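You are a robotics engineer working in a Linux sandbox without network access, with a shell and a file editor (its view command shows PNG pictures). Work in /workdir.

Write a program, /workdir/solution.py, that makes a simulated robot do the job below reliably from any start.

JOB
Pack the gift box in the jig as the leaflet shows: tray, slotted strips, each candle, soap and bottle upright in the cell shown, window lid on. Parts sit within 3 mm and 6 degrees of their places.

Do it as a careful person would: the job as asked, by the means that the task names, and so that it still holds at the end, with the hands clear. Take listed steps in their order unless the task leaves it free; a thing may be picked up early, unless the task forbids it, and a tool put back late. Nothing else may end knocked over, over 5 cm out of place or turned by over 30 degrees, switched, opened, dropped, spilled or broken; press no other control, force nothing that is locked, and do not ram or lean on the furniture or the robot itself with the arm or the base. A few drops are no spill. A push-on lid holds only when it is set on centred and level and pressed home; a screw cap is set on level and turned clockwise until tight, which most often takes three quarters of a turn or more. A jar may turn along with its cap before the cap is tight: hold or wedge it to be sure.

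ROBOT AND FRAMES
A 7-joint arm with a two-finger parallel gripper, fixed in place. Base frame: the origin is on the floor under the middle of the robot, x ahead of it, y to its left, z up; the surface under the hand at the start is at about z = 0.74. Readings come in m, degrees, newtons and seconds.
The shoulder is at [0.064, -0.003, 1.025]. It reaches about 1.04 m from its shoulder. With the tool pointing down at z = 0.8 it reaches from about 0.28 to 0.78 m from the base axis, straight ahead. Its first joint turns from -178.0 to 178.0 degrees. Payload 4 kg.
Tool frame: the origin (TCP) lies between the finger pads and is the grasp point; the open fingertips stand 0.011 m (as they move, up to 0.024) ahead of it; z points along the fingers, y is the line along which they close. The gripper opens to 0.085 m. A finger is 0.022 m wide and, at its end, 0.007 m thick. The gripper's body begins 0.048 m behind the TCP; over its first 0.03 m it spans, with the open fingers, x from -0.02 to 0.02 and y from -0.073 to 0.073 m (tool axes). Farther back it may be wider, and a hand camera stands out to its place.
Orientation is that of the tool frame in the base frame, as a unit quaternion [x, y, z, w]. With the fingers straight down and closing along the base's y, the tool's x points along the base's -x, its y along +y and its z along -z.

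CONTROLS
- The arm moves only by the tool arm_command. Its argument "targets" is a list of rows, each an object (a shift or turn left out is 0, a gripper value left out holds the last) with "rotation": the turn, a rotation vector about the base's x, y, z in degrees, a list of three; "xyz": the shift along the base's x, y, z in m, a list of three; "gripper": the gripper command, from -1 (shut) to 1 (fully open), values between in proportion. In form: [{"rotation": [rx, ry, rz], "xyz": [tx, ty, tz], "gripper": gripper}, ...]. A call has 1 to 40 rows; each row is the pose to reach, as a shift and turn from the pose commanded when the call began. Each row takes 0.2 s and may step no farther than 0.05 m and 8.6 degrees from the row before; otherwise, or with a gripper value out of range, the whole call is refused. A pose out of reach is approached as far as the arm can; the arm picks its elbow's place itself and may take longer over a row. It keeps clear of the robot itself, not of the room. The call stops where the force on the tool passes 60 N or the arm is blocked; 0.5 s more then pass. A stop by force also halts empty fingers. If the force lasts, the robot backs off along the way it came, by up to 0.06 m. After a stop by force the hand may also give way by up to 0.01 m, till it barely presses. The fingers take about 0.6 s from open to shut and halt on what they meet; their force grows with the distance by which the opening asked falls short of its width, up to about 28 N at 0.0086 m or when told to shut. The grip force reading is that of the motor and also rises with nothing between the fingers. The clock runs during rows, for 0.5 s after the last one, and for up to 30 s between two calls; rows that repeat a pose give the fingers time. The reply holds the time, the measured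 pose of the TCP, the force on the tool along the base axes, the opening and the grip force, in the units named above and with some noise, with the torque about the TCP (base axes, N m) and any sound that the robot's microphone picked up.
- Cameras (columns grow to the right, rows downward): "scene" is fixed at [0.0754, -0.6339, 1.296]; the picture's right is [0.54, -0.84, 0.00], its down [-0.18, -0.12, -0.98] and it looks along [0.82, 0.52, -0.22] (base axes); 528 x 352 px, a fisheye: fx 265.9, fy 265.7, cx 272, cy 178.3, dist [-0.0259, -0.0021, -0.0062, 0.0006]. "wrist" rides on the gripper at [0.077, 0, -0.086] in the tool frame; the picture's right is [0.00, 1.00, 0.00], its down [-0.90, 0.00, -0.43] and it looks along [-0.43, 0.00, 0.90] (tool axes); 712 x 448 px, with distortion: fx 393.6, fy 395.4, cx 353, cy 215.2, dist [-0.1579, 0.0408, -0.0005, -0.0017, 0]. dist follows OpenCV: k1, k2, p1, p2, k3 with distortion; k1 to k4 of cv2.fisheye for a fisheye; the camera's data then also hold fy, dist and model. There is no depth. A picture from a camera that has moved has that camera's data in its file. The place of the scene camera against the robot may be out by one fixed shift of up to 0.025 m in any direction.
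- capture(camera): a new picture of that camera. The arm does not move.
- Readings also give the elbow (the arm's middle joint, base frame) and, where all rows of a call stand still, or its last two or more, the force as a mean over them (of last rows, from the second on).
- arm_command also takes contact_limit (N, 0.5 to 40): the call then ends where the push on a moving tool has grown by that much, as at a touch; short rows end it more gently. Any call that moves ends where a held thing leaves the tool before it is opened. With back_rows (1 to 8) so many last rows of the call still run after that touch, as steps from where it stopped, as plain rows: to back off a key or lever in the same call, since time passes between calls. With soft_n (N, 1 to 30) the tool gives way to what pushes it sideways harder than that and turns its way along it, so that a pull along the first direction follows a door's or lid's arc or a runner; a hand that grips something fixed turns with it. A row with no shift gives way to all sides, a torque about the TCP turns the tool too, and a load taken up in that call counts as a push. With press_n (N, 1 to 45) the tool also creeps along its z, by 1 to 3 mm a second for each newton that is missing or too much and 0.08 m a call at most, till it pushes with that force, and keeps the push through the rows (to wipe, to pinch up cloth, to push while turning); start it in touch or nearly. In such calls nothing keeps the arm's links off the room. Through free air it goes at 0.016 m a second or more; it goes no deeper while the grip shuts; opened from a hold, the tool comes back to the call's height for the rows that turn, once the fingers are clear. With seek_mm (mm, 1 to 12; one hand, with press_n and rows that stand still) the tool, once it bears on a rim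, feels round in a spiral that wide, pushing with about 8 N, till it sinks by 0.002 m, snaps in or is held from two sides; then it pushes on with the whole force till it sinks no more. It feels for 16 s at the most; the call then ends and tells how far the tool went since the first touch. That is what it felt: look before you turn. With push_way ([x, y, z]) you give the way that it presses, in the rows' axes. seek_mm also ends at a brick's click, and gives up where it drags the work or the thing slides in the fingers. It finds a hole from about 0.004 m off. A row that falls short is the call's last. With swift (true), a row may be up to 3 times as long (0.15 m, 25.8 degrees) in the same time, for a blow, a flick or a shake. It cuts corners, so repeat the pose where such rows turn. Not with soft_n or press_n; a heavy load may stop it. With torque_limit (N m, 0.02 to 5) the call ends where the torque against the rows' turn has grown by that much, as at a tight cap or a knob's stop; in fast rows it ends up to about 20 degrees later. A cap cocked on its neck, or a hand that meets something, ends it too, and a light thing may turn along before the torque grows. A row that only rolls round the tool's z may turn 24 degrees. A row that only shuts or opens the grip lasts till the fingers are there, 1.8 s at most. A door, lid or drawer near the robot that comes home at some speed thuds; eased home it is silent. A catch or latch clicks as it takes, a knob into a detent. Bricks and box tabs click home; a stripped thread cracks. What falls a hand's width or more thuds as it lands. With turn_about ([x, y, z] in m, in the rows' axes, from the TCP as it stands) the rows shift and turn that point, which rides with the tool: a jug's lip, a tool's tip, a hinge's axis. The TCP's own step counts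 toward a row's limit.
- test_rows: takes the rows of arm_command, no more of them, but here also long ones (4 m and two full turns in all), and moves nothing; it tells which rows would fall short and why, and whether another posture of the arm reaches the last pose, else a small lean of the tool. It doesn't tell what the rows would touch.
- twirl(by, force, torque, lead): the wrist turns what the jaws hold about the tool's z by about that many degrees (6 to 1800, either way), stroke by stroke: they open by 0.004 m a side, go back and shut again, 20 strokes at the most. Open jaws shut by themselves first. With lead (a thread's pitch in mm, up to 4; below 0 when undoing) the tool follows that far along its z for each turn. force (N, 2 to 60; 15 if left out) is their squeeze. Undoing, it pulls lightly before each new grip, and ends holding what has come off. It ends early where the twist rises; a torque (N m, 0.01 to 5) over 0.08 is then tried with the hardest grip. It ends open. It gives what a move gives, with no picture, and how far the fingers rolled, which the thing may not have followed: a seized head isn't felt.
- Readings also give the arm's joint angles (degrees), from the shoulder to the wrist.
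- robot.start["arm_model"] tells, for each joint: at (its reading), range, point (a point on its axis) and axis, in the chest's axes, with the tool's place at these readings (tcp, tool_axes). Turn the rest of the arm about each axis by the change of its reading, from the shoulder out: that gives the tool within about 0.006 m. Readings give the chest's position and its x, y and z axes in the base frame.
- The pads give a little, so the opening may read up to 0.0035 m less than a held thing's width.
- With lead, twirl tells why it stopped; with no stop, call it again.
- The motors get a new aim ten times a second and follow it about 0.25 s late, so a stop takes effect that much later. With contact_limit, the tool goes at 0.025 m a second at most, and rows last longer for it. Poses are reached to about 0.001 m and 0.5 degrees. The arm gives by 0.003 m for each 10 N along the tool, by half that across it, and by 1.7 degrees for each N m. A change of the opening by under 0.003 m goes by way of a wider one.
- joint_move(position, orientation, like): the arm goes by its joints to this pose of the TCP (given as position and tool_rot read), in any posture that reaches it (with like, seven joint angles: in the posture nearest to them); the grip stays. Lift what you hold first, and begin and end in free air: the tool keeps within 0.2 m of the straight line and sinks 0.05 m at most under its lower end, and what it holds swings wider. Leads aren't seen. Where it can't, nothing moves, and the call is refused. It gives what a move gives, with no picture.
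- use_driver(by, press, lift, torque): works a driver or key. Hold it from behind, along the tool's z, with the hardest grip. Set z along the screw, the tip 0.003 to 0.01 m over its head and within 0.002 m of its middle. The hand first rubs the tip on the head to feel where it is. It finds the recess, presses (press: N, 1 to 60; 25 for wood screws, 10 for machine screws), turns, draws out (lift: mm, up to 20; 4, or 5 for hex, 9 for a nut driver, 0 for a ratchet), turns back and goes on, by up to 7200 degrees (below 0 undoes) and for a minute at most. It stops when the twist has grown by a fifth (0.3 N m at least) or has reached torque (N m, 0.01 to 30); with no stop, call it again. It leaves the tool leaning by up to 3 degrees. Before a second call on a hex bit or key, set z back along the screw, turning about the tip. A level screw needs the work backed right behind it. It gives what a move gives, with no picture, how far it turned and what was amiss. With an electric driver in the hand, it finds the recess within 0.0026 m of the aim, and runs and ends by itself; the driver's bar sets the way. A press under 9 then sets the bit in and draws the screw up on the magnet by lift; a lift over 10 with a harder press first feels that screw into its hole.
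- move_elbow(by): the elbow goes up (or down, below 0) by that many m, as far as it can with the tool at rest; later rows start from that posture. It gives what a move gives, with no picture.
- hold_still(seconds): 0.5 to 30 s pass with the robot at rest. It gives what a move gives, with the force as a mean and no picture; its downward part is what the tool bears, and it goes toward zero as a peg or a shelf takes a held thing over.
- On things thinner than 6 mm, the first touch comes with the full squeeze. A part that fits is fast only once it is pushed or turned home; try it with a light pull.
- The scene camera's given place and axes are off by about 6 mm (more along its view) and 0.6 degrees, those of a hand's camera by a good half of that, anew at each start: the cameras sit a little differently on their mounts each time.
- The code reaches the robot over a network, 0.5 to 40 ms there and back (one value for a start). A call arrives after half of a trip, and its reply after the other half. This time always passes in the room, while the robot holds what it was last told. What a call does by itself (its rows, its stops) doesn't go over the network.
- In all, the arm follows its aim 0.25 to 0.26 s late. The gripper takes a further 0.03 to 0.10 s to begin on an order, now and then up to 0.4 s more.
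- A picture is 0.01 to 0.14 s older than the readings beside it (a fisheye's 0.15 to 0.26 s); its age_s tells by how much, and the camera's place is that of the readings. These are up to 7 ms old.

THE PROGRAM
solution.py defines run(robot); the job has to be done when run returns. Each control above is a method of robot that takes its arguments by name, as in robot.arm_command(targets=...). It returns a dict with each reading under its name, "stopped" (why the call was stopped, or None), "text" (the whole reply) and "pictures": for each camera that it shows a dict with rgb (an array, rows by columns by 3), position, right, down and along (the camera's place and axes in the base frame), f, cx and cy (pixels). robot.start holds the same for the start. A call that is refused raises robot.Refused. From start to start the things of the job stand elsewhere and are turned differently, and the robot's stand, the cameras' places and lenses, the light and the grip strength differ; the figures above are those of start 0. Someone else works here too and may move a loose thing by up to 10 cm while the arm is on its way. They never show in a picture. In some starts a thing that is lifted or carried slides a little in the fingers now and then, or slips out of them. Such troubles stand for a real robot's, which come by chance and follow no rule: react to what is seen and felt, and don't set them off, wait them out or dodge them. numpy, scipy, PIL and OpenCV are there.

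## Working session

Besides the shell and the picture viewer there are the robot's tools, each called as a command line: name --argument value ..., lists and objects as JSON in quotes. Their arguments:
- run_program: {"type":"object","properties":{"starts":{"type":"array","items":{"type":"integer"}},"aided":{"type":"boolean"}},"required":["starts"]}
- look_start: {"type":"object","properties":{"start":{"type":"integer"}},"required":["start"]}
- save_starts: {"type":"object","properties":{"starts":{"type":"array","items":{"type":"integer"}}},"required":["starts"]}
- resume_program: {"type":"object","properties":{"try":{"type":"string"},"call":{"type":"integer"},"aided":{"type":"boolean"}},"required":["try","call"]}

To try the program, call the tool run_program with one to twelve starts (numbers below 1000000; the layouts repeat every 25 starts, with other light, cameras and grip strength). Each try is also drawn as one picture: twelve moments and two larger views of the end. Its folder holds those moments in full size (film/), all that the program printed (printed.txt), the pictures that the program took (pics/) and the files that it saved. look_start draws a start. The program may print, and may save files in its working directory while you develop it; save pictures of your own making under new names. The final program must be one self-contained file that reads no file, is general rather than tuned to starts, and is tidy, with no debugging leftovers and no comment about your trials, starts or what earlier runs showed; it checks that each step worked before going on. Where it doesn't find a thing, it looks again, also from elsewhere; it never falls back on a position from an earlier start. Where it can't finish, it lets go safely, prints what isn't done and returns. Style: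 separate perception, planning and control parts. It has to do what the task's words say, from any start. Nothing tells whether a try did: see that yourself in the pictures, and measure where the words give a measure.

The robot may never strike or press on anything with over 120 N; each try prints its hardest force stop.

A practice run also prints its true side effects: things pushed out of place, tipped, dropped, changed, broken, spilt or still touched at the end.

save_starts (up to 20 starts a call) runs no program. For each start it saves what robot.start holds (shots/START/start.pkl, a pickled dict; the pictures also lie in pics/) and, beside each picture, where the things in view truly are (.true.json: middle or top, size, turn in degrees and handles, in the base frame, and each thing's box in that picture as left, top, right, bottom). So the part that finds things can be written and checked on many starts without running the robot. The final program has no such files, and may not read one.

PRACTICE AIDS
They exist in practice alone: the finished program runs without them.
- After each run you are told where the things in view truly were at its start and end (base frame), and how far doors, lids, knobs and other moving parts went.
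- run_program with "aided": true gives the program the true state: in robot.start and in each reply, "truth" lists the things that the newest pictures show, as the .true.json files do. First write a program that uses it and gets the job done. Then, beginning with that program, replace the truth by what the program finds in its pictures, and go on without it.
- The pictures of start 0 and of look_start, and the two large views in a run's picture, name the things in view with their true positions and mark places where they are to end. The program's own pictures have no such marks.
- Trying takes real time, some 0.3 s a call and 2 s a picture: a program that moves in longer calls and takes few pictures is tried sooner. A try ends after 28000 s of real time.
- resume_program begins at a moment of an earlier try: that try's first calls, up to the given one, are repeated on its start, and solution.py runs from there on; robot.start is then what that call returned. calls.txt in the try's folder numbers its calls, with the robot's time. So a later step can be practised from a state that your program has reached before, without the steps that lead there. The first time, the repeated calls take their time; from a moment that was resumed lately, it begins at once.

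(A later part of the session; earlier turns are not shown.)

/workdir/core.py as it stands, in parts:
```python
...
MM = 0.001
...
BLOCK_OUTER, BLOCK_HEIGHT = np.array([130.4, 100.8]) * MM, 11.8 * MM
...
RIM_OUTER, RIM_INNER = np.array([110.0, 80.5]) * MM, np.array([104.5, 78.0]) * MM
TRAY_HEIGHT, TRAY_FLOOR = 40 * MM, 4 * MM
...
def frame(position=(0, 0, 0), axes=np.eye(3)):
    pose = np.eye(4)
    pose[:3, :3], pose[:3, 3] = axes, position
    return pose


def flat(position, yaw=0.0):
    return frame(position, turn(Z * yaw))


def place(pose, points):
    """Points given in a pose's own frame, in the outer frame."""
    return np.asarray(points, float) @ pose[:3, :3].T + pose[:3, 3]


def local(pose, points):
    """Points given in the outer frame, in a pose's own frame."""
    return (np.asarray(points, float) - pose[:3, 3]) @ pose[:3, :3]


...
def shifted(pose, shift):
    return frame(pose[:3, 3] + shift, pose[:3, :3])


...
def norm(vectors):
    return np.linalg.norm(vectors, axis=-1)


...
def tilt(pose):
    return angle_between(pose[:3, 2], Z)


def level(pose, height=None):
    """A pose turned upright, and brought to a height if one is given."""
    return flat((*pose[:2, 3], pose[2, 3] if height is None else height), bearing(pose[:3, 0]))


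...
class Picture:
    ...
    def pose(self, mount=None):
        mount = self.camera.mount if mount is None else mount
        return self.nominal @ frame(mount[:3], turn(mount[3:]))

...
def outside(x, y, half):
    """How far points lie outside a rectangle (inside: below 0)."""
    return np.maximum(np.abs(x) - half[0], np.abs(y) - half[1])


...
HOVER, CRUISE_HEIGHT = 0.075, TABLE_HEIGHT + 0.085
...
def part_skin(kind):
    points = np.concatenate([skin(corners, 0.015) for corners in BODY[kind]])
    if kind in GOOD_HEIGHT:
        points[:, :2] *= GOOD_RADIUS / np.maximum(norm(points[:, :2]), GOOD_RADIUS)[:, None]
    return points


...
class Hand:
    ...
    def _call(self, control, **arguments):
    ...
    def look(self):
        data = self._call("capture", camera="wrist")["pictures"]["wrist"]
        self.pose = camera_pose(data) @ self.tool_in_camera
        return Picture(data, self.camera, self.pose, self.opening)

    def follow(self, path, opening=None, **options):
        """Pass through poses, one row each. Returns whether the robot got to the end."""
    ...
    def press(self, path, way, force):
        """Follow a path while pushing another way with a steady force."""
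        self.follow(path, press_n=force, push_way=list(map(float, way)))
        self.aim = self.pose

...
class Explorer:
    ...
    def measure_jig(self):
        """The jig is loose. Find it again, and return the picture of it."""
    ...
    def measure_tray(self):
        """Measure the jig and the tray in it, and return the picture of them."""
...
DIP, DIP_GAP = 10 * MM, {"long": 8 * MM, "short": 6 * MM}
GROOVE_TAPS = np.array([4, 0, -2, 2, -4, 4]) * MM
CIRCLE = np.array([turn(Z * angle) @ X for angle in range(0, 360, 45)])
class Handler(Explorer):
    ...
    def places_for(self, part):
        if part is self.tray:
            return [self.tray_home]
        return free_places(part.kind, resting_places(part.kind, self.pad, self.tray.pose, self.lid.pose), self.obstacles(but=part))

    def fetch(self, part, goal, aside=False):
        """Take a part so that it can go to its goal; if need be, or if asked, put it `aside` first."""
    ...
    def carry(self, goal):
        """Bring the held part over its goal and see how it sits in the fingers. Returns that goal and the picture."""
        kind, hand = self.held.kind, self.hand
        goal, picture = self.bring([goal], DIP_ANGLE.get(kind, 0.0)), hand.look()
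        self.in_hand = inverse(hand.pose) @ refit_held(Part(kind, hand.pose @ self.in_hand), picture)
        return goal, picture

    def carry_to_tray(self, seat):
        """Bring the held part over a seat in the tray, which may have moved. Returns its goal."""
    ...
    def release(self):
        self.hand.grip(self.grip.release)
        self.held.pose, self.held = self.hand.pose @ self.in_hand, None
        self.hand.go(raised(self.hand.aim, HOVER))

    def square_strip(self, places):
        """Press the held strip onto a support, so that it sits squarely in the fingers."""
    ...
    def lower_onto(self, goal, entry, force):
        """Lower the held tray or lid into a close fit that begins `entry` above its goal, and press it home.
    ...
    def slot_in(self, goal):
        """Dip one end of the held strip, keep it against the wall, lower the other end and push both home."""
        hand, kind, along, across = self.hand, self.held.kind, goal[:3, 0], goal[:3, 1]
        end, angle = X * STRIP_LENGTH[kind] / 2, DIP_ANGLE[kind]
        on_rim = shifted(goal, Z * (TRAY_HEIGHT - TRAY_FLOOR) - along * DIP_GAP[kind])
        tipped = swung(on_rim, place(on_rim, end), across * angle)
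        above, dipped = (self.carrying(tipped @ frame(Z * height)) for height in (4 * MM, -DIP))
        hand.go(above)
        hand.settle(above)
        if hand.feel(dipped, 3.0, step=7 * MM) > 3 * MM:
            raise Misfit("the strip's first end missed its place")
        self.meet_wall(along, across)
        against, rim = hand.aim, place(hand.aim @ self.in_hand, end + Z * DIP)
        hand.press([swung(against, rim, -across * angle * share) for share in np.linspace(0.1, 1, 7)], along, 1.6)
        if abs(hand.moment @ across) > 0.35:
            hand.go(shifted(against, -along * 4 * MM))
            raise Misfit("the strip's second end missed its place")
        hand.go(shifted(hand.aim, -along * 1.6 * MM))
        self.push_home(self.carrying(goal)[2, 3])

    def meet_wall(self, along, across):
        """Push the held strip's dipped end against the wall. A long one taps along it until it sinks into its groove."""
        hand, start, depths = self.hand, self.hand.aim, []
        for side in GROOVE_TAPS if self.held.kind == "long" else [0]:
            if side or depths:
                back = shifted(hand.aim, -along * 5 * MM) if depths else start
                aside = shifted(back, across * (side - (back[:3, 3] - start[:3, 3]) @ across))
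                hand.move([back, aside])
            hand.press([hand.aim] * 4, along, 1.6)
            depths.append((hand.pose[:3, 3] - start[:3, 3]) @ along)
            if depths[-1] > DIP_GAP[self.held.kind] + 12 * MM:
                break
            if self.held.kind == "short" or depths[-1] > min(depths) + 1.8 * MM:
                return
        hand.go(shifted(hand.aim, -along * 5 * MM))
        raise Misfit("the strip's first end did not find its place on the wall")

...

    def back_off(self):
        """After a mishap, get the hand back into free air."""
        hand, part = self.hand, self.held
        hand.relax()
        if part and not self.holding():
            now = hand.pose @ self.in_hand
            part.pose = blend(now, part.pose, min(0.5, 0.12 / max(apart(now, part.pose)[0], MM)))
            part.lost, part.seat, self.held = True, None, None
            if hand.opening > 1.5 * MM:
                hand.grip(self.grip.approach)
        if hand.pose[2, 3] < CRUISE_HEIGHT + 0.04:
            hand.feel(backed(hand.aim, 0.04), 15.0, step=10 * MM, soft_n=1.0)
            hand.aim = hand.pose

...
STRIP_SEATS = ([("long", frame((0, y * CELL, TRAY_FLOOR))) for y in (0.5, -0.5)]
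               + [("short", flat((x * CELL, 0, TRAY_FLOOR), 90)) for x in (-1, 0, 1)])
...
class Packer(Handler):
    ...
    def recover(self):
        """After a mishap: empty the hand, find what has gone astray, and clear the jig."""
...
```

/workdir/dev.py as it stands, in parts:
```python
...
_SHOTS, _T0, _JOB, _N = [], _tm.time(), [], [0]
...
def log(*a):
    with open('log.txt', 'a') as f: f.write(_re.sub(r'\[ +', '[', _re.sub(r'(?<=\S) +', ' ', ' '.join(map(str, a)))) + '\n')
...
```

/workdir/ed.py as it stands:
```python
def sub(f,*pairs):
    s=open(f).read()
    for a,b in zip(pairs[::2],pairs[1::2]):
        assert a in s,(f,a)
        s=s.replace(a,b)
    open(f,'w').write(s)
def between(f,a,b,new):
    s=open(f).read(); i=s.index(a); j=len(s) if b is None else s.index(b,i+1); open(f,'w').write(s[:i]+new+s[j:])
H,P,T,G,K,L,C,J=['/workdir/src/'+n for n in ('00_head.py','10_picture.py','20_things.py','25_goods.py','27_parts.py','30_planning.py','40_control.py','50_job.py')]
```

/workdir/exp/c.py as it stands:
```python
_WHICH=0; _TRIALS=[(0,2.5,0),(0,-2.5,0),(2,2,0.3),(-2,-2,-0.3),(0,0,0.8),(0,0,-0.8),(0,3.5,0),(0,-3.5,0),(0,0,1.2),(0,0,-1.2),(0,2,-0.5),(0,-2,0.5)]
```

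```bash
cd /workdir; grep "TRIAL\|TRUTH\|TROUBLE\|meet_wall>press" runs/040_start5/log.txt | sed 's/slot_in>meet_wall>//; s/ e\[[^]]*\]//; s/M\[.*//' | cut -c1-130
```

```text
TRIAL 0 2.5 0
#65 t98 press n4 0.3 p[42. 32.9 79.2] F[0. -0.4 0. ] 
#67 t100 press n4 0.0 p[39.9 30.1 79.7] F[0.2 0.1 -1. ] 
#69 t102 press n4 0.0 p[38.4 26.9 80. ] F[0.6 0. 0.1] 
#71 t104 press n4 0.0 p[37. 31.4 80.3] F[-0.8 -0.4 0.4] 
#73 t107 press n4 0.0 p[35.7 23.6 79.6] F[0.5 0.7 0.5] 
#75 t109 press n4 0.0 p[33.3 33.5 80.1] F[0.1 -0.5 -0. ] 
TROUBLE the strip's first end did not find its place on the wall | slot_in>meet_wall
TRUTH FAIL [-14. 33. 60.] 6 [array([0., 0., 20.])]
TRIAL 0 -2.5 0
#87 t126 press n4 0.3 p[42.2 28.7 79.2] F[1.1 -0.5 0.5] 
#89 t128 press n4 0.0 p[40.4 24. 79.2] F[-0.2 -0.1 -0.1] 
#91 t130 press n4 0.0 p[38.4 23.3 79.7] F[0.9 -0.4 -0.7] 
#93 t132 press n4 0.0 p[37.4 25.3 79.8] F[0.7 -0.6 -0.1] 
#95 t135 press n4 0.0 p[35.1 20.7 79.3] F[0.2 0.1 1.2] 
#97 t137 press n4 0.0 p[34. 29.1 79.5] F[0.5 -0.1 -0.3] 
TROUBLE the strip's first end did not find its place on the wall | slot_in>meet_wall
TRUTH FAIL [-14. 28. 59.] 6 [array([0., 0., 20.])]
TROUBLE a move ended early (stopped in row 3: the held thing left the tool; the commanded pose is now the measured one) | square_s
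TROUBLE the long strip has slipped out of the fingers | carry>bring
TRIAL -2 -2 -0.3
#126 t176 press n4 0.1 p[35.4 28.2 76.1] F[0.3 0.1 0.3] 
#128 t178 press n4 0.0 p[33.7 24.4 76.1] F[-0.3 -0.5 0.7] 
#130 t180 press n4 0.0 p[32.3 23.7 75.9] F[-0.5 0.8 -0.2] 
#132 t182 press n4 0.0 p[30.5 26.6 75.9] F[-0.3 0.2 0.3] 
#134 t185 press n4 0.0 p[29.1 21.2 76.1] F[0.3 -0.6 0.3] 
#136 t187 press n4 0.0 p[27.2 28.6 76.3] F[0.7 -0. 0.2] 
TROUBLE the strip's first end did not find its place on the wall | slot_in>meet_wall
TRUTH FAIL [-21. 28. 61.] 6 [array([0., 0., 20.])]
TRIAL 0 0 0.8
#151 t206 press n4 0.1 p[37.3 30.7 73.9] F[-0.5 0.8 0.1] 
#153 t209 press n4 0.0 p[36.3 28.6 73.9] F[-0.2 -0.2 -0.2] 
#155 t211 press n4 0.0 p[34.7 24.8 74.1] F[-1.3 -0.3 -0.3] 
#157 t213 press n4 0.1 p[33.2 29.1 74.3] F[0.2 0.3 0.2] 
#159 t216 press n4 0.0 p[31.8 23.5 75.1] F[-0.3 -0.1 0.3] 
#161 t218 press n4 0.1 p[29.8 30.7 74.4] F[0.5 0.2 -0.1] 
TROUBLE the strip's first end did not find its place on the wall | slot_in>meet_wall
TRUTH FAIL [-19. 31. 60.] 6 [array([0., 0., 20.])]
TRIAL 0 0 -0.8
#175 t236 press n4 0.1 p[37.4 29.2 72.4] F[0.6 -0.4 -0.7] 
#177 t238 press n4 0.1 p[35.4 27.3 72.7] F[0.8 0.3 -0.6] 
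#179 t241 press n4 0.0 p[33.1 23.7 72.8] F[-0.1 0.6 -1. ] 
#181 t243 press n4 0.2 p[31.2 28.6 72.8] F[-0.1 0.6 -0.2] 
#183 t245 press n4 0.2 p[29.8 20.9 72.8] F[-0.2 -0.1 -0.5] 
#185 t247 press n4 0.1 p[28.3 31.2 72.3] F[-0.1 -0.3 -0.5] 
TROUBLE the strip's first end did not find its place on the wall | slot_in>meet_wall
TRUTH FAIL [-21. 31. 55.] 2 [array([-2., 1., 20.])]
TRIAL 0 3.5 0
#201 t267 press n4 0.2 p[36.9 35. 73.9] F[-0.8 0. 0.8] 
#203 t270 press n4 0.1 p[35.6 31.4 73.7] F[-0. 0.1 0.2] 
#205 t272 press n4 0.1 p[33.9 28.2 74.6] F[0.2 0. 0.5] 
#207 t274 press n4 0.0 p[32.3 32.7 74.2] F[0.3 -0.1 -0.1] 
#209 t276 press n4 0.0 p[31.2 26.5 73.6] F[-0.6 -1.6 -0.2] 
#211 t279 press n4 0.0 p[28.8 34.6 73.8] F[0.7 0.5 0.4] 
TROUBLE the strip's first end did not find its place on the wall | slot_in>meet_wall
TRUTH FAIL [-19. 36. 59.] 5 [array([-2., 1., 20.])]
TRIAL 0 -3.5 0
#225 t297 press n4 0.2 p[35.9 27.3 74.1] F[-1.1 0.4 -0.7] 
#227 t299 press n4 0.0 p[35.3 24.1 74.8] F[0.7 -0.1 0. ] 
#229 t302 press n4 0.0 p[33.8 20.8 74.3] F[0.2 0.1 0.3] 
#231 t304 press n4 0.0 p[31.8 25. 74.9] F[-0.1 0.3 -0.5] 
#233 t306 press n4 0.0 p[29.7 19.6 74.4] F[-0.2 -0.4 0.3] 
#235 t308 press n4 0.0 p[29.1 26.9 74.2] F[0.9 1.1 0.1] 
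TROUBLE the strip's first end did not find its place on the wall | slot_in>meet_wall
TRUTH FAIL [-19. 27. 59.] 6 [array([-2., 1., 20.])]
TRIAL 0 0 1.2
#252 t329 press n4 0.5 p[36.4 32.4 75.4] F[0.5 0.1 -0.2] 
#254 t331 press n4 0.2 p[34.7 28.1 74.7] F[0.3 -0.4 1. ] 
#256 t334 press n4 0.2 p[33. 25.9 74.8] F[0. 0.3 -1.2] 
#258 t336 press n4 0.0 p[30.7 30.7 75. ] F[0.2 -0.3 0.1] 
#260 t338 press n4 0.0 p[29.9 23.8 75.2] F[0.6 -0.4 -0.2] 
#262 t340 press n4 0.0 p[28.3 31.7 75.6] F[-0.7 0.5 -0.7] 
TROUBLE the strip's first end did not find its place on the wall | slot_in>meet_wall
TRUTH FAIL [-20. 31. 60.] 5 [array([-2., 1., 20.])]
TRIAL 0 0 -1.2
#279 t361 press n4 0.1 p[36.6 30.7 74.9] F[0.4 0.9 0.5] 
#281 t363 press n4 0.0 p[35.4 25.9 74.5] F[-0.6 -0.1 -0. ] 
#283 t366 press n4 0.2 p[33.8 23.9 74.4] F[-0.2 0.7 0.6] 
#285 t368 press n4 0.1 p[31.3 28.7 75.1] F[0.1 -0.2 0.5] 
#287 t370 press n4 0.0 p[30.2 23.4 75. ] F[0.8 1. 0.3] 
#289 t372 press n4 0.2 p[28.9 29.3 74.5] F[-0.3 1.2 0.1] 
TROUBLE the strip's first end did not find its place on the wall | slot_in>meet_wall
TRUTH FAIL [-19. 30. 57.] 1 [array([-2., 1., 20.])]
TRIAL 0 2 -0.5
#307 t394 press n4 0.3 p[36.9 31.9 74. ] F[-0. 0.7 -0.1] 
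#309 t396 press n4 0.0 p[35.2 29.2 74.1] F[-0.1 -0.3 0.2] 
#311 t398 press n4 0.2 p[32.6 25.4 74.3] F[-0.1 -0. 0.5] 
#313 t401 press n4 0.2 p[31.9 31.4 74. ] F[0.8 -0.7 -0.3] 
#315 t403 press n4 0.0 p[30.1 23.3 74.1] F[0.3 0.1 -0.3] 
#317 t405 press n4 0.0 p[28.1 32.9 73.9] F[1. -0.4 -0.9] 
TROUBLE the strip's first end did not find its place on the wall | slot_in>meet_wall
TRUTH FAIL [-20. 33. 59.] 5 [array([-2., 1., 20.])]
TRIAL 0 -2 0.5
#332 t425 press n4 0.3 p[36.8 30.1 73.9] F[-0.5 -0.6 1. ] 
#334 t427 press n4 0.2 p[34.2 25.3 73.6] F[0.4 -1.1 0.2] 
#336 t429 press n4 0.1 p[33.3 23.1 73.1] F[-0.8 -0.6 -0. ] 
#338 t432 press n4 0.0 p[31.7 27. 73.3] F[-0.5 0.3 0.2] 
#340 t434 press n4 0.1 p[30.6 21.8 73.2] F[-0.2 0.4 0.4] 
#342 t436 press n4 0.2 p[28.5 28.9 73.2] F[-1.3 -0.2 0.3] 
TROUBLE the strip's first end did not find its place on the wall | slot_in>meet_wall
TRUTH FAIL [-20. 28. 58.] 6 [array([-2., 1., 20.])]
TROUBLE a move ended early (stopped in row 2: the held thing left the tool; the commanded pose is now the measured one) | square_s
```

```bash
cd /workdir && cat > e.py <<'E'
from ed import *
sub(J,'hand.press([hand.aim] * 4, along, 1.6)\n            depths','hand.press([hand.aim] * (14 if depths else 24), along, 1.6)\n            depths')
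E
python3 e.py && echo '_WHICH=0; _TRIALS=[(0,0,0),(0,2.5,0),(0,-2.5,0),(2,2,0.3),(-2,-2,-0.3),(0,0,0.8),(0,0,-0.8),(0,3.5,0),(0,-3.5,0)]' > exp/c.py && python3 res.py 30 5 s05 exp/slot.py exp/c.py
```

```text
try 030_start5 call 51
```

resume_program --try "030_start5" --call 51 --aided true

```text
start 5: the program ran to its end; ended at 214 s after 84 calls; force stops 0; side effects: favour on the floor; favour on the floor; favour on the floor; gift jig was pushed out of place; gift long1 is still touched; gift long1 does not stay where it was left; picture: runs/041_start5/film.png
truly, at the start (base frame, m): kraft tray middle [0.677, 0.334, 0.766], turned -46.0 degrees; long strip middle [0.103, 0.681, 0.762], turned -51.0 degrees; long strip middle [0.129, 0.701, 0.762], turned -51.0 degrees; short strip middle [0.026, 0.618, 0.762], turned -51.0 degrees; short strip middle [0.052, 0.639, 0.762], turned -51.0 degrees; short strip middle [0.078, 0.66, 0.762], turned -51.0 degrees; green candle middle [0.239, 0.399, 0.766], turned -60.0 degrees; oil bottle middle [0.541, 0.251, 0.776], turned -95.0 degrees; pink soap middle [0.603, 0.215, 0.773], turned -46.0 degrees; green candle middle [0.636, 0.167, 0.772], turned 44.0 degrees; oil bottle middle [0.434, 0.152, 0.774], turned -158.0 degrees; pink soap middle [0.596, 0.519, 0.767], turned -67.0 degrees; green candle middle [0.777, 0.147, 0.766], turned 64.0 degrees; oil bottle middle [0.611, 0.065, 0.774], turned -167.0 degrees; pink soap middle [0.424, 0.277, 0.773], turned 0.0 degrees; green candle middle [0.341, 0.327, 0.766], turned 143.0 degrees
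truly, at the end (base frame, m): kraft tray middle [0.163, 0.713, 0.796], turned -46.0 degrees; long strip middle [0.035, 0.733, 0.762], turned -55.0 degrees; long strip middle [0.141, 0.703, 0.859], turned -51.0 degrees; short strip middle [-0.044, 0.674, 0.762], turned -55.0 degrees; short strip middle [-0.017, 0.693, 0.762], turned -55.0 degrees; short strip middle [0.009, 0.712, 0.762], turned -55.0 degrees; green candle middle [0.239, 0.399, 0.766], turned -60.0 degrees; oil bottle middle [0.626, 0.157, 0.776], turned -98.0 degrees; pink soap middle [0.688, 0.117, 0.773], turned -49.0 degrees; green candle middle [0.718, 0.068, 0.772], turned 41.0 degrees; oil bottle middle [0.467, 0.106, 0.77], turned 75.0 degrees; pink soap middle [0.596, 0.519, 0.767], turned -67.0 degrees; oil bottle middle [0.839, -0.405, 0.019], turned -162.0 degrees; pink soap middle [0.508, 0.181, 0.773], turned -10.0 degrees; green candle middle [0.341, 0.327, 0.766], turned 143.0 degrees; pink soap middle [0.595, 0.025, 0.773], turned 86.0 degrees
```

```bash
cd /workdir; grep "TRIAL\|TRUTH\|TROUBLE\|slot_in.*>press" runs/041_start5/log.txt | sed 's/slot_in>meet_wall>//; s/ e\[[^]]*\]//; s/M\[.*//' | cut -c1-130
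```

```text
TRIAL 0 0 0
#64 t101 press n24 0.2 p[42.6 30.3 79.9] F[-2.4 -1.1 1.3] 
#66 t105 press n14 0.0 p[46. 27. 79.7] F[-1.9 0.2 -0.2] 
#67 t107 slot_in>press n7 0.3 p[42.7 26.7 73.3] F[-3.2 0.2 -0.3] 
TROUBLE the strip did not go down | slot_in
TRUTH FAIL [1. 26. 45.] 2 [array([0., 0., 22.])]
TROUBLE a move ended early (None) | square_strip
TROUBLE a move ended early (None) | carry>bring>travel>travel
TRUTH FAIL [6. 27. 117.] 58 [array([-9., 1., 110.])]
TROUBLE a move ended early (None) | square_strip>bring>travel>travel
TROUBLE the jig was not seen | measure_tray>measure_jig
TRUTH FAIL [-71. -33. 358.] 65 [array([-55., -6., 353.])]
TROUBLE a move ended early (None) | square_strip
TROUBLE a move ended early (None) | carry>bring>travel>travel
TRUTH FAIL [10. 28. 123.] 57 [array([-2., 1., 117.])]
TROUBLE a move ended early (None) | square_strip
TROUBLE a move ended early (None) | carry>bring>travel>travel
TRUTH FAIL [10. 29. 123.] 57 [array([2., 2., 119.])]
TROUBLE a move ended early (None) | square_strip
TROUBLE a move ended early (None) | carry>bring>travel>travel
TRUTH FAIL [11. 26. 124.] 56 [array([-6., -0., 115.])]
TROUBLE a move ended early (None) | square_strip
TROUBLE a move ended early (None) | carry>bring>travel>travel
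TRUTH FAIL [12. 24. 120.] 56 [array([-4., -1., 112.])]
TROUBLE a move ended early (None) | square_strip
TROUBLE a move ended early (None) | carry>bring>travel>travel
TRUTH FAIL [12. 25. 120.] 56 [array([5., -1., 116.])]
TROUBLE a move ended early (None) | square_strip
TROUBLE a move ended early (None) | carry>bring>travel>travel
TRUTH FAIL [15. 26. 121.] 56 [array([-302., -9., 42.])]
TROUBLE a move ended early (None) | square_strip
```

```bash
cd /workdir && sed -n 1,45p runs/041_start5/log.txt | cut -c1-190; grep -n "slot_in" -B1 -A0 runs/030_start5/log.txt | sed -n 1,22p | cut -c1-170
```

```text
#54 t86 fetch>travel>travel n7 e[-0. -0.2 -1.1] 0.2 p[-277.3 -44.3 108.6] F[0.2 1.5 -1. ] M[-0.02 -0. -0.01] w14.4 
#55 PIC 0 fetch>spot
    refit long [-315.8 -41.8 -10.7] yaw -6.19 lean [-1.17 0.14] moved [0.4 -0.1 0.1] [-0. 0.1 -0. ] 0.72/76
TAKE long [-315.8 -41.8 -10.7] yaw -6.19 lean [-1.17 0.14] tilt 1 w3/14 lift0 slant1
#56 t87 fetch>take n3 e[0. 0.2 0.4] 0.2 p[-276.8 -44.7 60.2] F[0.4 0. 0. ] M[0.02 -0.02 -0.02] w14.4 
#57 t88 fetch>take>feel n6 e[-0.3 -0. 0.7] 0.2 p[-277.2 -45.1 31.9] F[0.2 0.5 -0.1] M[-0. -0.01 -0.02] w14.4 
#58 t89 fetch>take>grip n1 e[0.1 0.1 0.1] 0.0 p[-277.1 -45.1 31.8] F[0.6 0.5 0. ] M[-0.02 -0.01 -0.02] w2.7 
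#59 t93 carry>bring>travel>travel n14 e[0.8 -0.7 0.1] 0.2 p[40.1 27.9 121.6] F[-0.1 0.5 0.3] M[-0.01 -0.01 -0. ] w2.7 
#60 PIC 1 carry
    refit_held long [0.4 27.8 78.6] yaw 0.20 lean [-0.06 0.05] moved [-1.6 0.2 -0. ] [0. -0. -0.] 0.80/47 0.95/54 0.85/53
    refit_rim tray [1.5 0.6 -0. ] yaw 0.01 lean [0.02 0.01] moved [0.8 -0.1 -0. ] [0. 0. -0.1] 0.88/100 0.89/102
TRIAL 0 0 0
#61 t94 slot_in n2 e[-0.6 -0. -0.1] 0.3 p[38.4 26.9 93.5] F[0.5 -0. -0.3] M[0.02 -0. 0.01] w2.7 
#62 t95 slot_in>feel n3 e[0.5 0.3 0.6] 0.2 p[38. 26.7 78.8] F[0.9 -0.6 -0.7] M[-0.02 0.04 0.01] w2.7 
#63 t96 slot_in>meet_wall n2 e[-0.4 0.6 0.1] 0.3 p[37.2 30.3 79.3] F[-0.3 0.4 0.5] M[0.01 0.02 -0. ] w2.7 
#64 t101 slot_in>meet_wall>press n24 e[5. 0.7 -1. ] 0.2 p[42.6 30.3 79.9] F[-2.4 -1.1 1.3] M[-0.01 -0.12 -0.02] w2.7 
#65 t102 slot_in>meet_wall n2 e[1. 0.3 0.7] 0.2 p[38.6 26.7 79.1] F[-0.9 0.1 -0.4] M[0.02 0.01 0.01] w2.7 
#66 t105 slot_in>meet_wall>press n14 e[8.4 -0.1 -0.7] 0.0 p[46. 27. 79.7] F[-1.9 0.2 -0.2] M[0.01 -0.07 -0.01] w2.7 
#67 t107 slot_in>press n7 e[0.5 0.4 -0.4] 0.3 p[42.7 26.7 73.3] F[-3.2 0.2 -0.3] M[0.03 -0.11 0.02] w2.7 
#68 t108 slot_in n1 e[1.4 -0.2 0.4] 0.2 p[42.5 26.9 72.9] F[-1.4 0.8 -0.8] M[0.02 -0.01 0.02] w2.7 
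#69 t109 slot_in>feel n3 e[0.4 -0.1 -2.9] 0.2 p[41.5 26.7 71.2] F[-0.7 0.1 1.2] M[-0.03 -0.12 -0. ] w2.7 STOP row 3: touch 
TROUBLE the strip did not go down | slot_in
#70 PIC 2 
TRUTH FAIL [1. 26. 45.] 2 [array([0., 0., 22.])]
#71 t111 back_off>feel n4 e[1.4 -0.9 -0.8] 0.8 p[43.4 27.6 111.6] F[-0.2 0.2 1.1] M[0.04 0.01 0. ] w2.7 
#72 t114 square_strip>bring>travel>travel n11 e[0.3 -0.4 -0.6] 0.6 p[-274.7 -35.7 116.3] F[1.3 -0.5 1.1] M[0. -0.05 0.03] w2.7 
#73 t115 square_strip n3 e[-1.4 -2. -30.5] 1.2 J[89. 62. 26. 39. -24. 80. -123.] model[81. 64. 0. 40. -0. 77. -132.] 0.692 p[-276.3 -34. 106.2] F[7.5 4.7 -35.9] M[-0.25 -0.11 -0.01] w2.7 
TROUBLE a move ended early (None) | square_strip
#74 t118 carry>bring>travel>travel n11 e[-5.7 1. 20.4] 1.2 J[64. 53. 25. 61. -22. 71. -86.] model[53. 50. 0. 60. -0. 70. -98.] 0.639 p[36.1 25.9 101.2] F[-8.9 -0.9 -11.9] M[-0.23 -0.67 0.31]
TROUBLE a move ended early (None) | carry>bring>travel>travel
#75 PIC 2 
TRUTH FAIL [6. 27. 117.] 58 [array([-9., 1., 110.])]
#76 t119 back_off>relax n2 e[-8.9 -1.8 4. ] 0.2 J[64. 54. 25. 60. -22. 71. -86.] model[53. 52. 0. 60. -1. 68. -98.] 0.637 p[27.4 27.2 96.7] F[-11.3 1.1 -33.5] M[-0.44 -0.33 0.15] w3.2 ['hear
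#77 t121 back_off>feel n5 e[15.9 -3.2 27.5] 1.1 p[42.9 30.5 108.9] F[-0.9 -0.5 -0.9] M[-0.06 0.03 -0.01] w3.2 
#78 t122 back_off>feel>relax n2 e[2.5 -4.9 2.3] 2.8 p[45.4 35.4 106.6] F[-13. 8.8 -33.7] M[-1.05 -0.98 0.29] w3.8 
#79 t126 square_strip>bring>travel>travel n11 e[14.5 -1.1 25.1] 2.7 J[89. 64. 27. 40. -22. 81. -124.] model[81. 62. 0. 36. -0. 82. -132.] 0.700 p[-260.6 -36.5 90.6] F[-1.4 0.3 0.2] M[-0.01 0
TROUBLE a move ended early (None) | square_strip>bring>travel>travel
#80 t129 carry>bring>travel>travel n11 e[-1.9 1.2 0.9] 0.2 p[39.9 25.7 120.7] F[0.2 -0.5 0.2] M[0.01 0.01 0.02] w2.6 
#81 PIC 2 carry
    refit_held long [0. 25.7 77.6] yaw -0.04 lean [0.06 0.04] moved [0. 0. 0.] [0. 0. 0.] 0.36/20 0.36/20 0.35/21
    refit_rim tray None 0.16/18 0.14/16
#82 t131 measure_tray>measure_jig>travel>travel n5 e[-0.1 -1.3 -0.8] 0.4 p[-71.5 -3.6 172.5] F[0.2 -0. 0.6] M[-0.03 0.01 -0.01] w2.6 
#83 PIC 3 measure_tray>measure_jig
    refit_jig jig None 0.16/12
#84 t133 measure_tray>measure_jig>travel>travel n7 e[-1.2 -0. 0.1] 0.5 p[102.8 11.2 336.5] F[0.5 0.5 1. ] M[-0. -0. -0.01] w2.6 
73-    refit_rim tray [1.2 0.6 -0. ] yaw 0.03 lean [0.02 0. ] moved [0.5 -0.1 -0. ] [0. 0. -0.1] 0.97/112 0.97/112
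74:#59 t93 pack_strip>slot_in n2 e[-0.4 -0.4 -0.9] 0.5 p[45.1 27.5 94.8] F[-0.2 -0.7 -0.5] M[0.01 0.05 -0.01] w2.7 
75:#60 t94 pack_strip>slot_in>settle n1 e[0.2 -0.4 0.2] 0.5 p[45.5 27.6 93.9] F[0.8 -0.1 0.8] M[-0.05 -0.01 0.02] w2.7 
76:#61 t94 pack_strip>slot_in>settle n1 e[0.1 0.5 0. ] 0.4 p[45.4 26.7 93.9] F[-0.1 -1. 0. ] M[0.02 0.02 -0. ] w2.7 
77:#62 t96 pack_strip>slot_in>feel n3 e[0.5 0.4 0.8] 0.3 p[44.3 26.7 79.1] F[-0.7 -0.7 -1.2] M[-0.02 0.01 0.03] w2.7 
78:#63 t98 pack_strip>slot_in>press n10 e[1.1 0.5 0.3] 0.3 p[44.9 26.7 79.6] F[-1.7 0.8 -0. ] M[-0.03 -0.08 0.04] w2.7 
79:#64 t100 pack_strip>slot_in>press n7 e[1.4 -0.2 -0.4] 0.1 p[42.5 26.9 73.2] F[-2.2 -0.4 0.8] M[0.05 -0.12 -0.02] w2.7 
80:#65 t101 pack_strip>slot_in n1 e[-0.4 0.1 0.2] 0.1 p[40.5 26.7 73. ] F[-0.7 -0.8 -0. ] M[-0. -0.08 -0.03] w2.7 
81:#66 t103 pack_strip>slot_in>push_home>feel n7 e[0.1 0.1 -6. ] 0.0 p[41. 26.8 47.1] F[-1.7 0.7 -0.5] M[-0.01 0. -0.01] w2.7 STOP row 7: touch 
--
95-    refit_rim tray [1.5 0.1 0. ] yaw -0.08 lean [0.03 -0.03] moved [0.3 -0.5 0.1] [0. -0. -0.1] 0.96/125 0.95/124
96:#76 t116 pack_strip>slot_in n2 e[-0.6 -1.3 -0.4] 0.5 p[44.6 -25.2 90. ] F[0.5 -0.5 -1.4] M[-0.01 0.02 0. ] w3.0 
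97:#77 t117 pack_strip>slot_in>settle n1 e[0.4 1.2 0.1] 0.4 p[45.4 -27.4 89.5] F[-0.2 0.8 -0.4] M[-0.01 0.02 -0.02] w3.0 
98:#78 t118 pack_strip>slot_in>settle n1 e[0. -0.7 0.3] 0.2 p[45.2 -26. 89.3] F[-0.3 0.2 0.4] M[-0.02 0.01 0.02] w3.0 
99:#79 t119 pack_strip>slot_in>feel n2 e[-0.1 -0.1 -6.3] 0.5 p[44.2 -26.4 81.9] F[0.5 -0.2 -0.1] M[0. 0.02 -0.03] w3.0 STOP row 2: touch 
100:#80 t120 pack_strip>slot_in n1 e[0.1 -0.2 0.3] 0.4 p[44.4 -26.3 89.3] F[0.8 0.4 0.9] M[0.03 -0.03 -0.01] w3.0 
101:#81 t121 pack_strip>slot_in>feel n2 e[0. -0.3 0. ] 0.3 p[42.9 -26.2 75.6] F[-0.8 0.8 -0. ] M[0.06 0.03 0. ] w3.0 
102:#82 t123 pack_strip>slot_in>press n10 e[2. 0. -0.5] 0.3 p[44.9 -26.5 75.9] F[-1.3 -0.3 0.9] M[0.04 -0.07 -0.06] w3.0 
103:#83 t125 pack_strip>slot_in>press n7 e[0.6 0. 0.2] 0.2 p[42.1 -26.5 68.8] F[-1.8 -0.6 -0.2] M[-0. -0.07 -0.01] w3.0 
104:#84 t126 pack_strip>slot_in n1 e[0.1 -0.4 -0.2] 0.2 p[40.6 -26.2 69. ] F[-2. 0.8 0.2] M[-0.02 -0.01 0.06] w3.0 
105:#85 t128 pack_strip>slot_in>push_home>feel n7 e[0.5 -0.3 -4.7] 0.2 p[40.9 -26.2 41.5] F[-0.1 1.3 -8.6] M[-0.09 0.01 0.04] w3.0 
106:#86 t129 pack_strip>slot_in>push_home>feel>relax n1 e[0.1 0.2 -0.1] 0.2 p[41. -26.4 41.6] F[-2.4 -1.1 -0.7] M[0.01 -0.01 -0.02] w3.0 
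```

View /workdir/runs/041_start5/film.png

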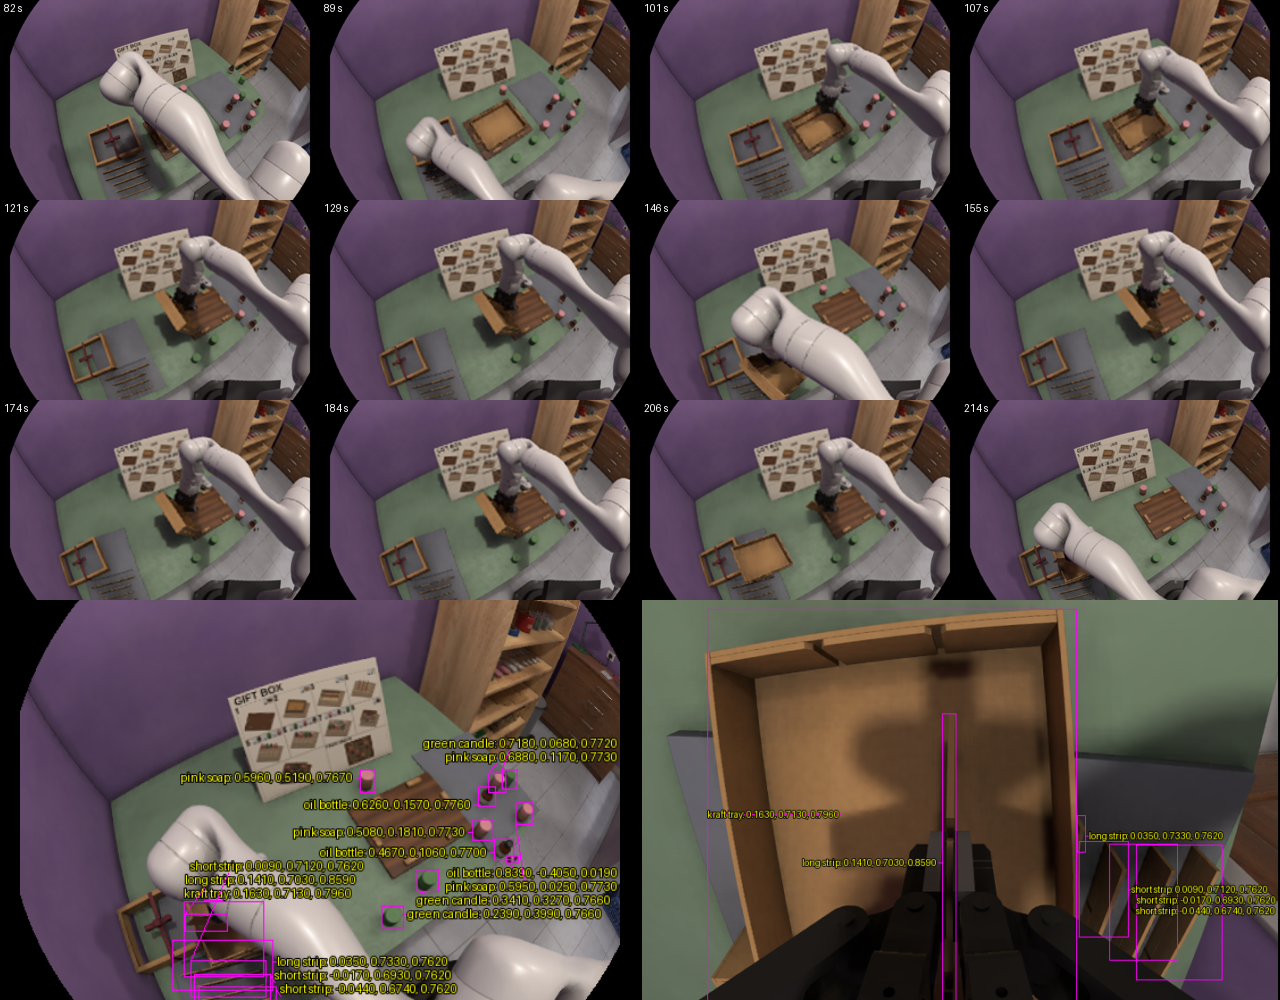

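```bash
cd /workdir && cat > e.py <<'E'
from ed import *
sub(J,'hand.go(shifted(hand.aim, -along * 1.6 * MM))','hand.go(shifted(hand.aim, -along * 2.0 * MM))',
'''    def back_off(self):
''','''    def ease_out(self):
        """Draw the held strip up out of the tray. Rocking it lengthwise keeps the light tray from coming along."""
        hand, strip = self.hand, self.hand.pose @ self.in_hand
        body = local(self.tray.pose, place(strip, part_skin(self.held.kind)))
        depth = TRAY_HEIGHT - body[outside(*body.T[:2], RIM_OUTER) < 0, 2].min(initial=1.0)
        if depth > 0:
            along, rises = level(strip)[:3, 0], np.arange(0, depth + 6 * MM, 1 * MM)
            hand.follow([shifted(hand.aim, Z * rise + along * ROCKING * np.sin(rise / MM)) for rise in rises])

    def back_off(self):
''','''        if hand.pose[2, 3] < CRUISE_HEIGHT + 0.04:
''','''        if self.held in self.strips:
            self.ease_out()
        if hand.pose[2, 3] < CRUISE_HEIGHT + 0.04:
''','GROOVE_TAPS = np.array([4, 0, -2, 2, -4, 4]) * MM','GROOVE_TAPS, ROCKING = np.array([4, 0, -2, 2, -4, 4]) * MM, 1.6 * MM')
E
python3 e.py && grep -n "def outside" -A4 src/*.py && cat > exp/slot.py <<'E'
def go(job):
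    hand=job.hand; kind,seat=STRIP_SEATS[_WHICH]
    strip=next(s for s in reversed(job.strips) if s.kind==kind and s.seat is None)
    def truth(tag):
        hand.look(); T=[t for t in _SHOTS[-1]['truth'] if kind in t['name']]; t=min(T,key=lambda t:norm(np.array(t['centre'])-hand.pose[:3,3])); A=_SHOTS.pop()['truth']; tr=[t for t in A if 'tray' in t['name']]
        log('TRUTH',tag,(local(job.jig,t['centre'])*1000).round(0),t['tilt'],[(local(job.jig,x['centre'])*1000).round(0) for x in tr],[round(local(job.jig,x['centre'])[2]*1000) for x in A if 'strip' in x['name'] and norm(local(job.jig,x['centre']))<.12])
        return all(local(job.jig,x['centre'])[2]<0.024 for x in tr)
    for ex,ey,yaw in _TRIALS:
        bad=False
        if not job.held: job.fetch(strip,job.tray.pose@seat)
        try:
            goal=job.carry_to_tray(seat)
            log('TRIAL',ex,ey,yaw)
            job.slot_in(goal@flat((ex*MM,ey*MM,0),yaw)); truth('OK')
        except Trouble:
            bad=True; truth('FAIL')
        job.back_off()
        if not job.held: job.recover(); continue
        if not truth('OUT'): return
        if bad: job.square_strip([p for p in job.places_for(strip) if tilt(p)<45])
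E
python3 res.py 30 5 s05 exp/slot.py exp/c.py
```

```text
src/10_picture.py:376:def outside(x, y, half):
src/10_picture.py-377-    """How far points lie outside a rectangle (inside: below 0)."""
src/10_picture.py-378-    return np.maximum(np.abs(x) - half[0], np.abs(y) - half[1])
src/10_picture.py-379-
src/10_picture.py-380-
try 030_start5 call 51
```

resume_program --try "030_start5" --call 51 --aided true

```text
start 5: the program ran to its end; ended at 158 s after 42 calls; force stops 0; side effects: gift long1 is still touched; picture: runs/042_start5/film.png
truly, at the start (base frame, m): kraft tray middle [0.677, 0.334, 0.766], turned -46.0 degrees; long strip middle [0.103, 0.681, 0.762], turned -51.0 degrees; long strip middle [0.129, 0.701, 0.762], turned -51.0 degrees; short strip middle [0.026, 0.618, 0.762], turned -51.0 degrees; short strip middle [0.052, 0.639, 0.762], turned -51.0 degrees; short strip middle [0.078, 0.66, 0.762], turned -51.0 degrees; green candle middle [0.239, 0.399, 0.766], turned -60.0 degrees; oil bottle middle [0.541, 0.251, 0.776], turned -95.0 degrees; pink soap middle [0.603, 0.215, 0.773], turned -46.0 degrees; green candle middle [0.636, 0.167, 0.772], turned 44.0 degrees; oil bottle middle [0.434, 0.152, 0.774], turned -158.0 degrees; pink soap middle [0.596, 0.519, 0.767], turned -67.0 degrees; green candle middle [0.777, 0.147, 0.766], turned 64.0 degrees; oil bottle middle [0.611, 0.065, 0.774], turned -167.0 degrees; pink soap middle [0.424, 0.277, 0.773], turned 0.0 degrees; green candle middle [0.341, 0.327, 0.766], turned 143.0 degrees
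truly, at the end (base frame, m): kraft tray middle [0.386, 0.503, 0.78], turned -44.0 degrees; long strip middle [0.103, 0.68, 0.762], turned -51.0 degrees; long strip middle [0.403, 0.526, 0.859], turned -45.0 degrees; short strip middle [0.026, 0.618, 0.762], turned -51.0 degrees; short strip middle [0.052, 0.639, 0.762], turned -51.0 degrees; short strip middle [0.078, 0.66, 0.762], turned -51.0 degrees; green candle middle [0.239, 0.399, 0.766], turned -60.0 degrees; oil bottle middle [0.541, 0.251, 0.776], turned -95.0 degrees; pink soap middle [0.603, 0.215, 0.773], turned -46.0 degrees; green candle middle [0.636, 0.167, 0.772], turned 44.0 degrees; oil bottle middle [0.434, 0.152, 0.774], turned -158.0 degrees; pink soap middle [0.596, 0.519, 0.767], turned -67.0 degrees; oil bottle middle [0.611, 0.065, 0.774], turned -167.0 degrees; pink soap middle [0.424, 0.277, 0.773], turned 0.0 degrees; green candle middle [0.341, 0.327, 0.766], turned 143.0 degrees; pink soap middle [0.517, 0.117, 0.773], turned 90.0 degrees
```

```bash
cd /workdir; grep "TRIAL\|TRUTH\|TROUBLE\|slot_in.*>press\|ease_out" runs/042_start5/log.txt | sed 's/slot_in>meet_wall>//; s/ e\[[^]]*\]//; s/M\[.*//' | cut -c1-130
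```

```text
TRIAL 0 0 0
#64 t101 press n24 0.2 p[43.4 30.6 79.6] F[-2.3 -0.3 1.1] 
#66 t106 press n14 0.2 p[47.1 26.6 79.3] F[-1. -0.7 -0.3] 
#67 t108 slot_in>press n7 0.2 p[44.3 26.6 73. ] F[-2.5 0.6 -0.4] 
TRUTH OK [2. 27. 22.] 0 [array([0., 0., 20.])] [22]
#71 t119 back_off>ease_out n40 0.2 p[44. 26.6 84.3] F[0.4 -0.1 0.2] 
#72 t120 back_off>ease_out n4 0.2 p[40.6 26.7 88.2] F[0.1 -0. 0.2] 
TRUTH OUT [-0. 28. 105.] 0 [array([0., 0., 20.])] [105]
TRIAL 0 2.5 0
#80 t132 press n24 0.3 p[44.2 33.2 79.3] F[-1.6 0.5 0.1] 
#82 t136 press n14 0.2 p[44.8 28.9 79.3] F[-1. -0.8 0.7] 
#84 t140 press n14 0.2 p[47.6 26.7 79.4] F[-1.6 -1.3 -0. ] 
#85 t142 slot_in>press n7 0.4 p[44.5 26.4 72.7] F[-2.3 -0.1 -0.3] 
TRUTH OK [1. 28. 22.] 0 [array([1., 1., 20.])] [22]
#90 t154 back_off>ease_out n40 0.5 p[42.8 28.5 84.7] F[-1.2 -0.6 0.9] 
#91 t155 back_off>ease_out n4 0.6 p[40.8 28.4 89. ] F[-0.6 0.9 0.7] 
TRUTH OUT [0. 29. 105.] 1 [array([5., 0., 26.])] [105]
```

```bash
cd /workdir && cat > exp/w.py <<'E'
def go(job):
    hand=job.hand
    def w(tag):
        for s in (1.0,2.0,2.0):
            r=hand._call('hold_still',seconds=s); log('WEIGHT',tag,s,r['wrist_force'],r['moment'])
        return r
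    log(w('empty')['text'])
    job.measure_jig(); w('empty2')
    job.fetch(job.tray,job.jig); job.carry(job.jig); w('tray')
    job.lower_onto(job.carry(job.jig)[0], BLOCK_HEIGHT, 5.0); job.release(); job.measure_tray(); job.tray.seat=frame(); w('empty3')
    s=job.strips[-1]; job.fetch(s,job.tray.pose@STRIP_SEATS[0][1]); job.carry_to_tray(STRIP_SEATS[0][1]); w('strip')
E
python3 res.py 30 5 s04 exp/w.py
```

```text
try 030_start5 call 33
```

resume_program --try "030_start5" --call 33

```text
start 5: the program ran to its end; ended at 120 s after 43 calls; force stops 0; side effects: gift long1 is still touched; picture: runs/043_start5/film.png
truly, at the start (base frame, m): kraft tray middle [0.677, 0.334, 0.766], turned -46.0 degrees; long strip middle [0.103, 0.681, 0.762], turned -51.0 degrees; long strip middle [0.129, 0.701, 0.762], turned -51.0 degrees; short strip middle [0.026, 0.618, 0.762], turned -51.0 degrees; short strip middle [0.052, 0.639, 0.762], turned -51.0 degrees; short strip middle [0.078, 0.66, 0.762], turned -51.0 degrees; green candle middle [0.239, 0.399, 0.766], turned -60.0 degrees; oil bottle middle [0.541, 0.251, 0.776], turned -95.0 degrees; pink soap middle [0.603, 0.215, 0.773], turned -46.0 degrees; green candle middle [0.636, 0.167, 0.772], turned 44.0 degrees; oil bottle middle [0.434, 0.152, 0.774], turned -158.0 degrees; pink soap middle [0.596, 0.519, 0.767], turned -67.0 degrees; green candle middle [0.777, 0.147, 0.766], turned 64.0 degrees; oil bottle middle [0.611, 0.065, 0.774], turned -167.0 degrees; pink soap middle [0.424, 0.277, 0.773], turned 0.0 degrees; green candle middle [0.341, 0.327, 0.766], turned 143.0 degrees
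truly, at the end (base frame, m): kraft tray middle [0.383, 0.507, 0.774], turned -45.0 degrees; long strip middle [0.103, 0.681, 0.762], turned -51.0 degrees; long strip middle [0.402, 0.526, 0.852], turned -45.0 degrees; short strip middle [0.026, 0.618, 0.762], turned -51.0 degrees; short strip middle [0.052, 0.639, 0.762], turned -51.0 degrees; short strip middle [0.078, 0.66, 0.762], turned -51.0 degrees; green candle middle [0.239, 0.399, 0.766], turned -60.0 degrees; oil bottle middle [0.541, 0.251, 0.776], turned -95.0 degrees; pink soap middle [0.603, 0.215, 0.773], turned -46.0 degrees; green candle middle [0.636, 0.167, 0.772], turned 44.0 degrees; oil bottle middle [0.434, 0.152, 0.774], turned -158.0 degrees; pink soap middle [0.596, 0.519, 0.767], turned -67.0 degrees; pink soap middle [0.424, 0.277, 0.773], turned 0.0 degrees; green candle middle [0.341, 0.327, 0.766], turned 143.0 degrees; pink soap middle [0.517, 0.117, 0.773], turned 90.0 degrees; window lid middle [0.223, 0.776, 0.787], turned -51.0 degrees
```

```bash
cd /workdir && grep -v "^#\|refit" runs/043_start5/log.txt | cut -c1-200
```

```text
WEIGHT empty 1.0 [-1.0, -1.1, 1.0] [0.0, -0.01, -0.01]
WEIGHT empty 2.0 [0.3, -0.5, -0.5] [-0.01, 0.03, -0.02]
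WEIGHT empty 2.0 [0.2, -0.3, 0.0] [-0.02, 0.0, 0.01]
time: 61.7
position: [0.5064, 0.1704, 1.0848]
tool_rot: [0.969, 0.179, 0.169, -0.033]
wrist_force: [0.2, -0.3, 0.0]
mean force: [0.14, 0.01, 0.08]
moment: [-0.02, 0.0, 0.01]
gripper_width: 0.0852
grasp_force: 0.1
joint angles: [33.4, 8.7, 15.2, 93.4, -3.8, 58.4, 3.6]
elbow: [0.1194, 0.0326, 1.4401]
chest position: [0.0002, 0.0, 1.0248]
chest axes: [[1.0, 0.0, 0.0], [0.0, 1.0, 0.0], [0.0, 0.0, 1.0]]
WEIGHT empty2 1.0 [-0.4, -0.2, -0.5] [0.03, 0.0, -0.02]
WEIGHT empty2 2.0 [0.0, 0.7, -0.3] [-0.01, 0.0, 0.0]
WEIGHT empty2 2.0 [-0.5, 0.5, -0.5] [-0.01, 0.02, -0.01]
TAKE tray [329.7 86.8 -8. ] yaw -1.45 lean [0.14 0.11] tilt 0 w3/22 lift0 slant0
WEIGHT tray 1.0 [-0.5, 0.4, -1.1] [0.0, 0.02, -0.02]
WEIGHT tray 2.0 [0.0, 0.2, -0.7] [-0.06, -0.02, -0.01]
WEIGHT tray 2.0 [-0.2, 0.9, -0.6] [-0.04, 0.05, -0.01]
WEIGHT empty3 1.0 [-0.1, 0.2, -0.9] [-0.01, 0.01, -0.03]
WEIGHT empty3 2.0 [0.5, 0.2, 0.0] [-0.04, 0.04, 0.0]
WEIGHT empty3 2.0 [0.4, -0.4, -0.6] [-0.01, 0.01, -0.01]
TAKE long [-316.3 -41.7 -10.7] yaw -6.18 lean [-1.13 0.15] tilt 1 w3/14 lift0 slant1
WEIGHT strip 1.0 [-0.8, -0.1, -0.5] [-0.02, 0.01, 0.01]
WEIGHT strip 2.0 [0.9, -0.1, 0.1] [-0.01, 0.03, 0.0]
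WEIGHT strip 2.0 [-0.1, 0.4, -0.6] [0.03, -0.03, 0.01]
CHECKPOINT end 76 real 126
```

```bash
cd /workdir && sed -i "s/r\['wrist_force'\],r\['moment'\]/r['mean force']/" exp/w.py && python3 res.py 30 5 s04 exp/w.py
```

```text
try 030_start5 call 33
```

resume_program --try "030_start5" --call 33

```text
start 5: the program ran to its end; ended at 121 s after 44 calls; force stops 0; side effects: gift long1 is still touched; picture: runs/044_start5/film.png
truly, at the start (base frame, m): kraft tray middle [0.677, 0.334, 0.766], turned -46.0 degrees; long strip middle [0.103, 0.681, 0.762], turned -51.0 degrees; long strip middle [0.129, 0.701, 0.762], turned -51.0 degrees; short strip middle [0.026, 0.618, 0.762], turned -51.0 degrees; short strip middle [0.052, 0.639, 0.762], turned -51.0 degrees; short strip middle [0.078, 0.66, 0.762], turned -51.0 degrees; green candle middle [0.239, 0.399, 0.766], turned -60.0 degrees; oil bottle middle [0.541, 0.251, 0.776], turned -95.0 degrees; pink soap middle [0.603, 0.215, 0.773], turned -46.0 degrees; green candle middle [0.636, 0.167, 0.772], turned 44.0 degrees; oil bottle middle [0.434, 0.152, 0.774], turned -158.0 degrees; pink soap middle [0.596, 0.519, 0.767], turned -67.0 degrees; green candle middle [0.777, 0.147, 0.766], turned 64.0 degrees; oil bottle middle [0.611, 0.065, 0.774], turned -167.0 degrees; pink soap middle [0.424, 0.277, 0.773], turned 0.0 degrees; green candle middle [0.341, 0.327, 0.766], turned 143.0 degrees
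truly, at the end (base frame, m): kraft tray middle [0.383, 0.507, 0.774], turned -45.0 degrees; long strip middle [0.103, 0.68, 0.762], turned -51.0 degrees; long strip middle [0.402, 0.525, 0.851], turned -45.0 degrees; short strip middle [0.026, 0.618, 0.762], turned -51.0 degrees; short strip middle [0.052, 0.639, 0.762], turned -51.0 degrees; short strip middle [0.078, 0.66, 0.762], turned -51.0 degrees; green candle middle [0.239, 0.399, 0.766], turned -60.0 degrees; oil bottle middle [0.541, 0.251, 0.776], turned -95.0 degrees; pink soap middle [0.603, 0.215, 0.773], turned -46.0 degrees; green candle middle [0.636, 0.167, 0.772], turned 44.0 degrees; oil bottle middle [0.434, 0.152, 0.774], turned -158.0 degrees; pink soap middle [0.596, 0.519, 0.767], turned -67.0 degrees; pink soap middle [0.424, 0.277, 0.773], turned 0.0 degrees; green candle middle [0.341, 0.327, 0.766], turned 143.0 degrees; pink soap middle [0.517, 0.117, 0.773], turned 90.0 degrees; window lid middle [0.222, 0.776, 0.787], turned -51.0 degrees
```

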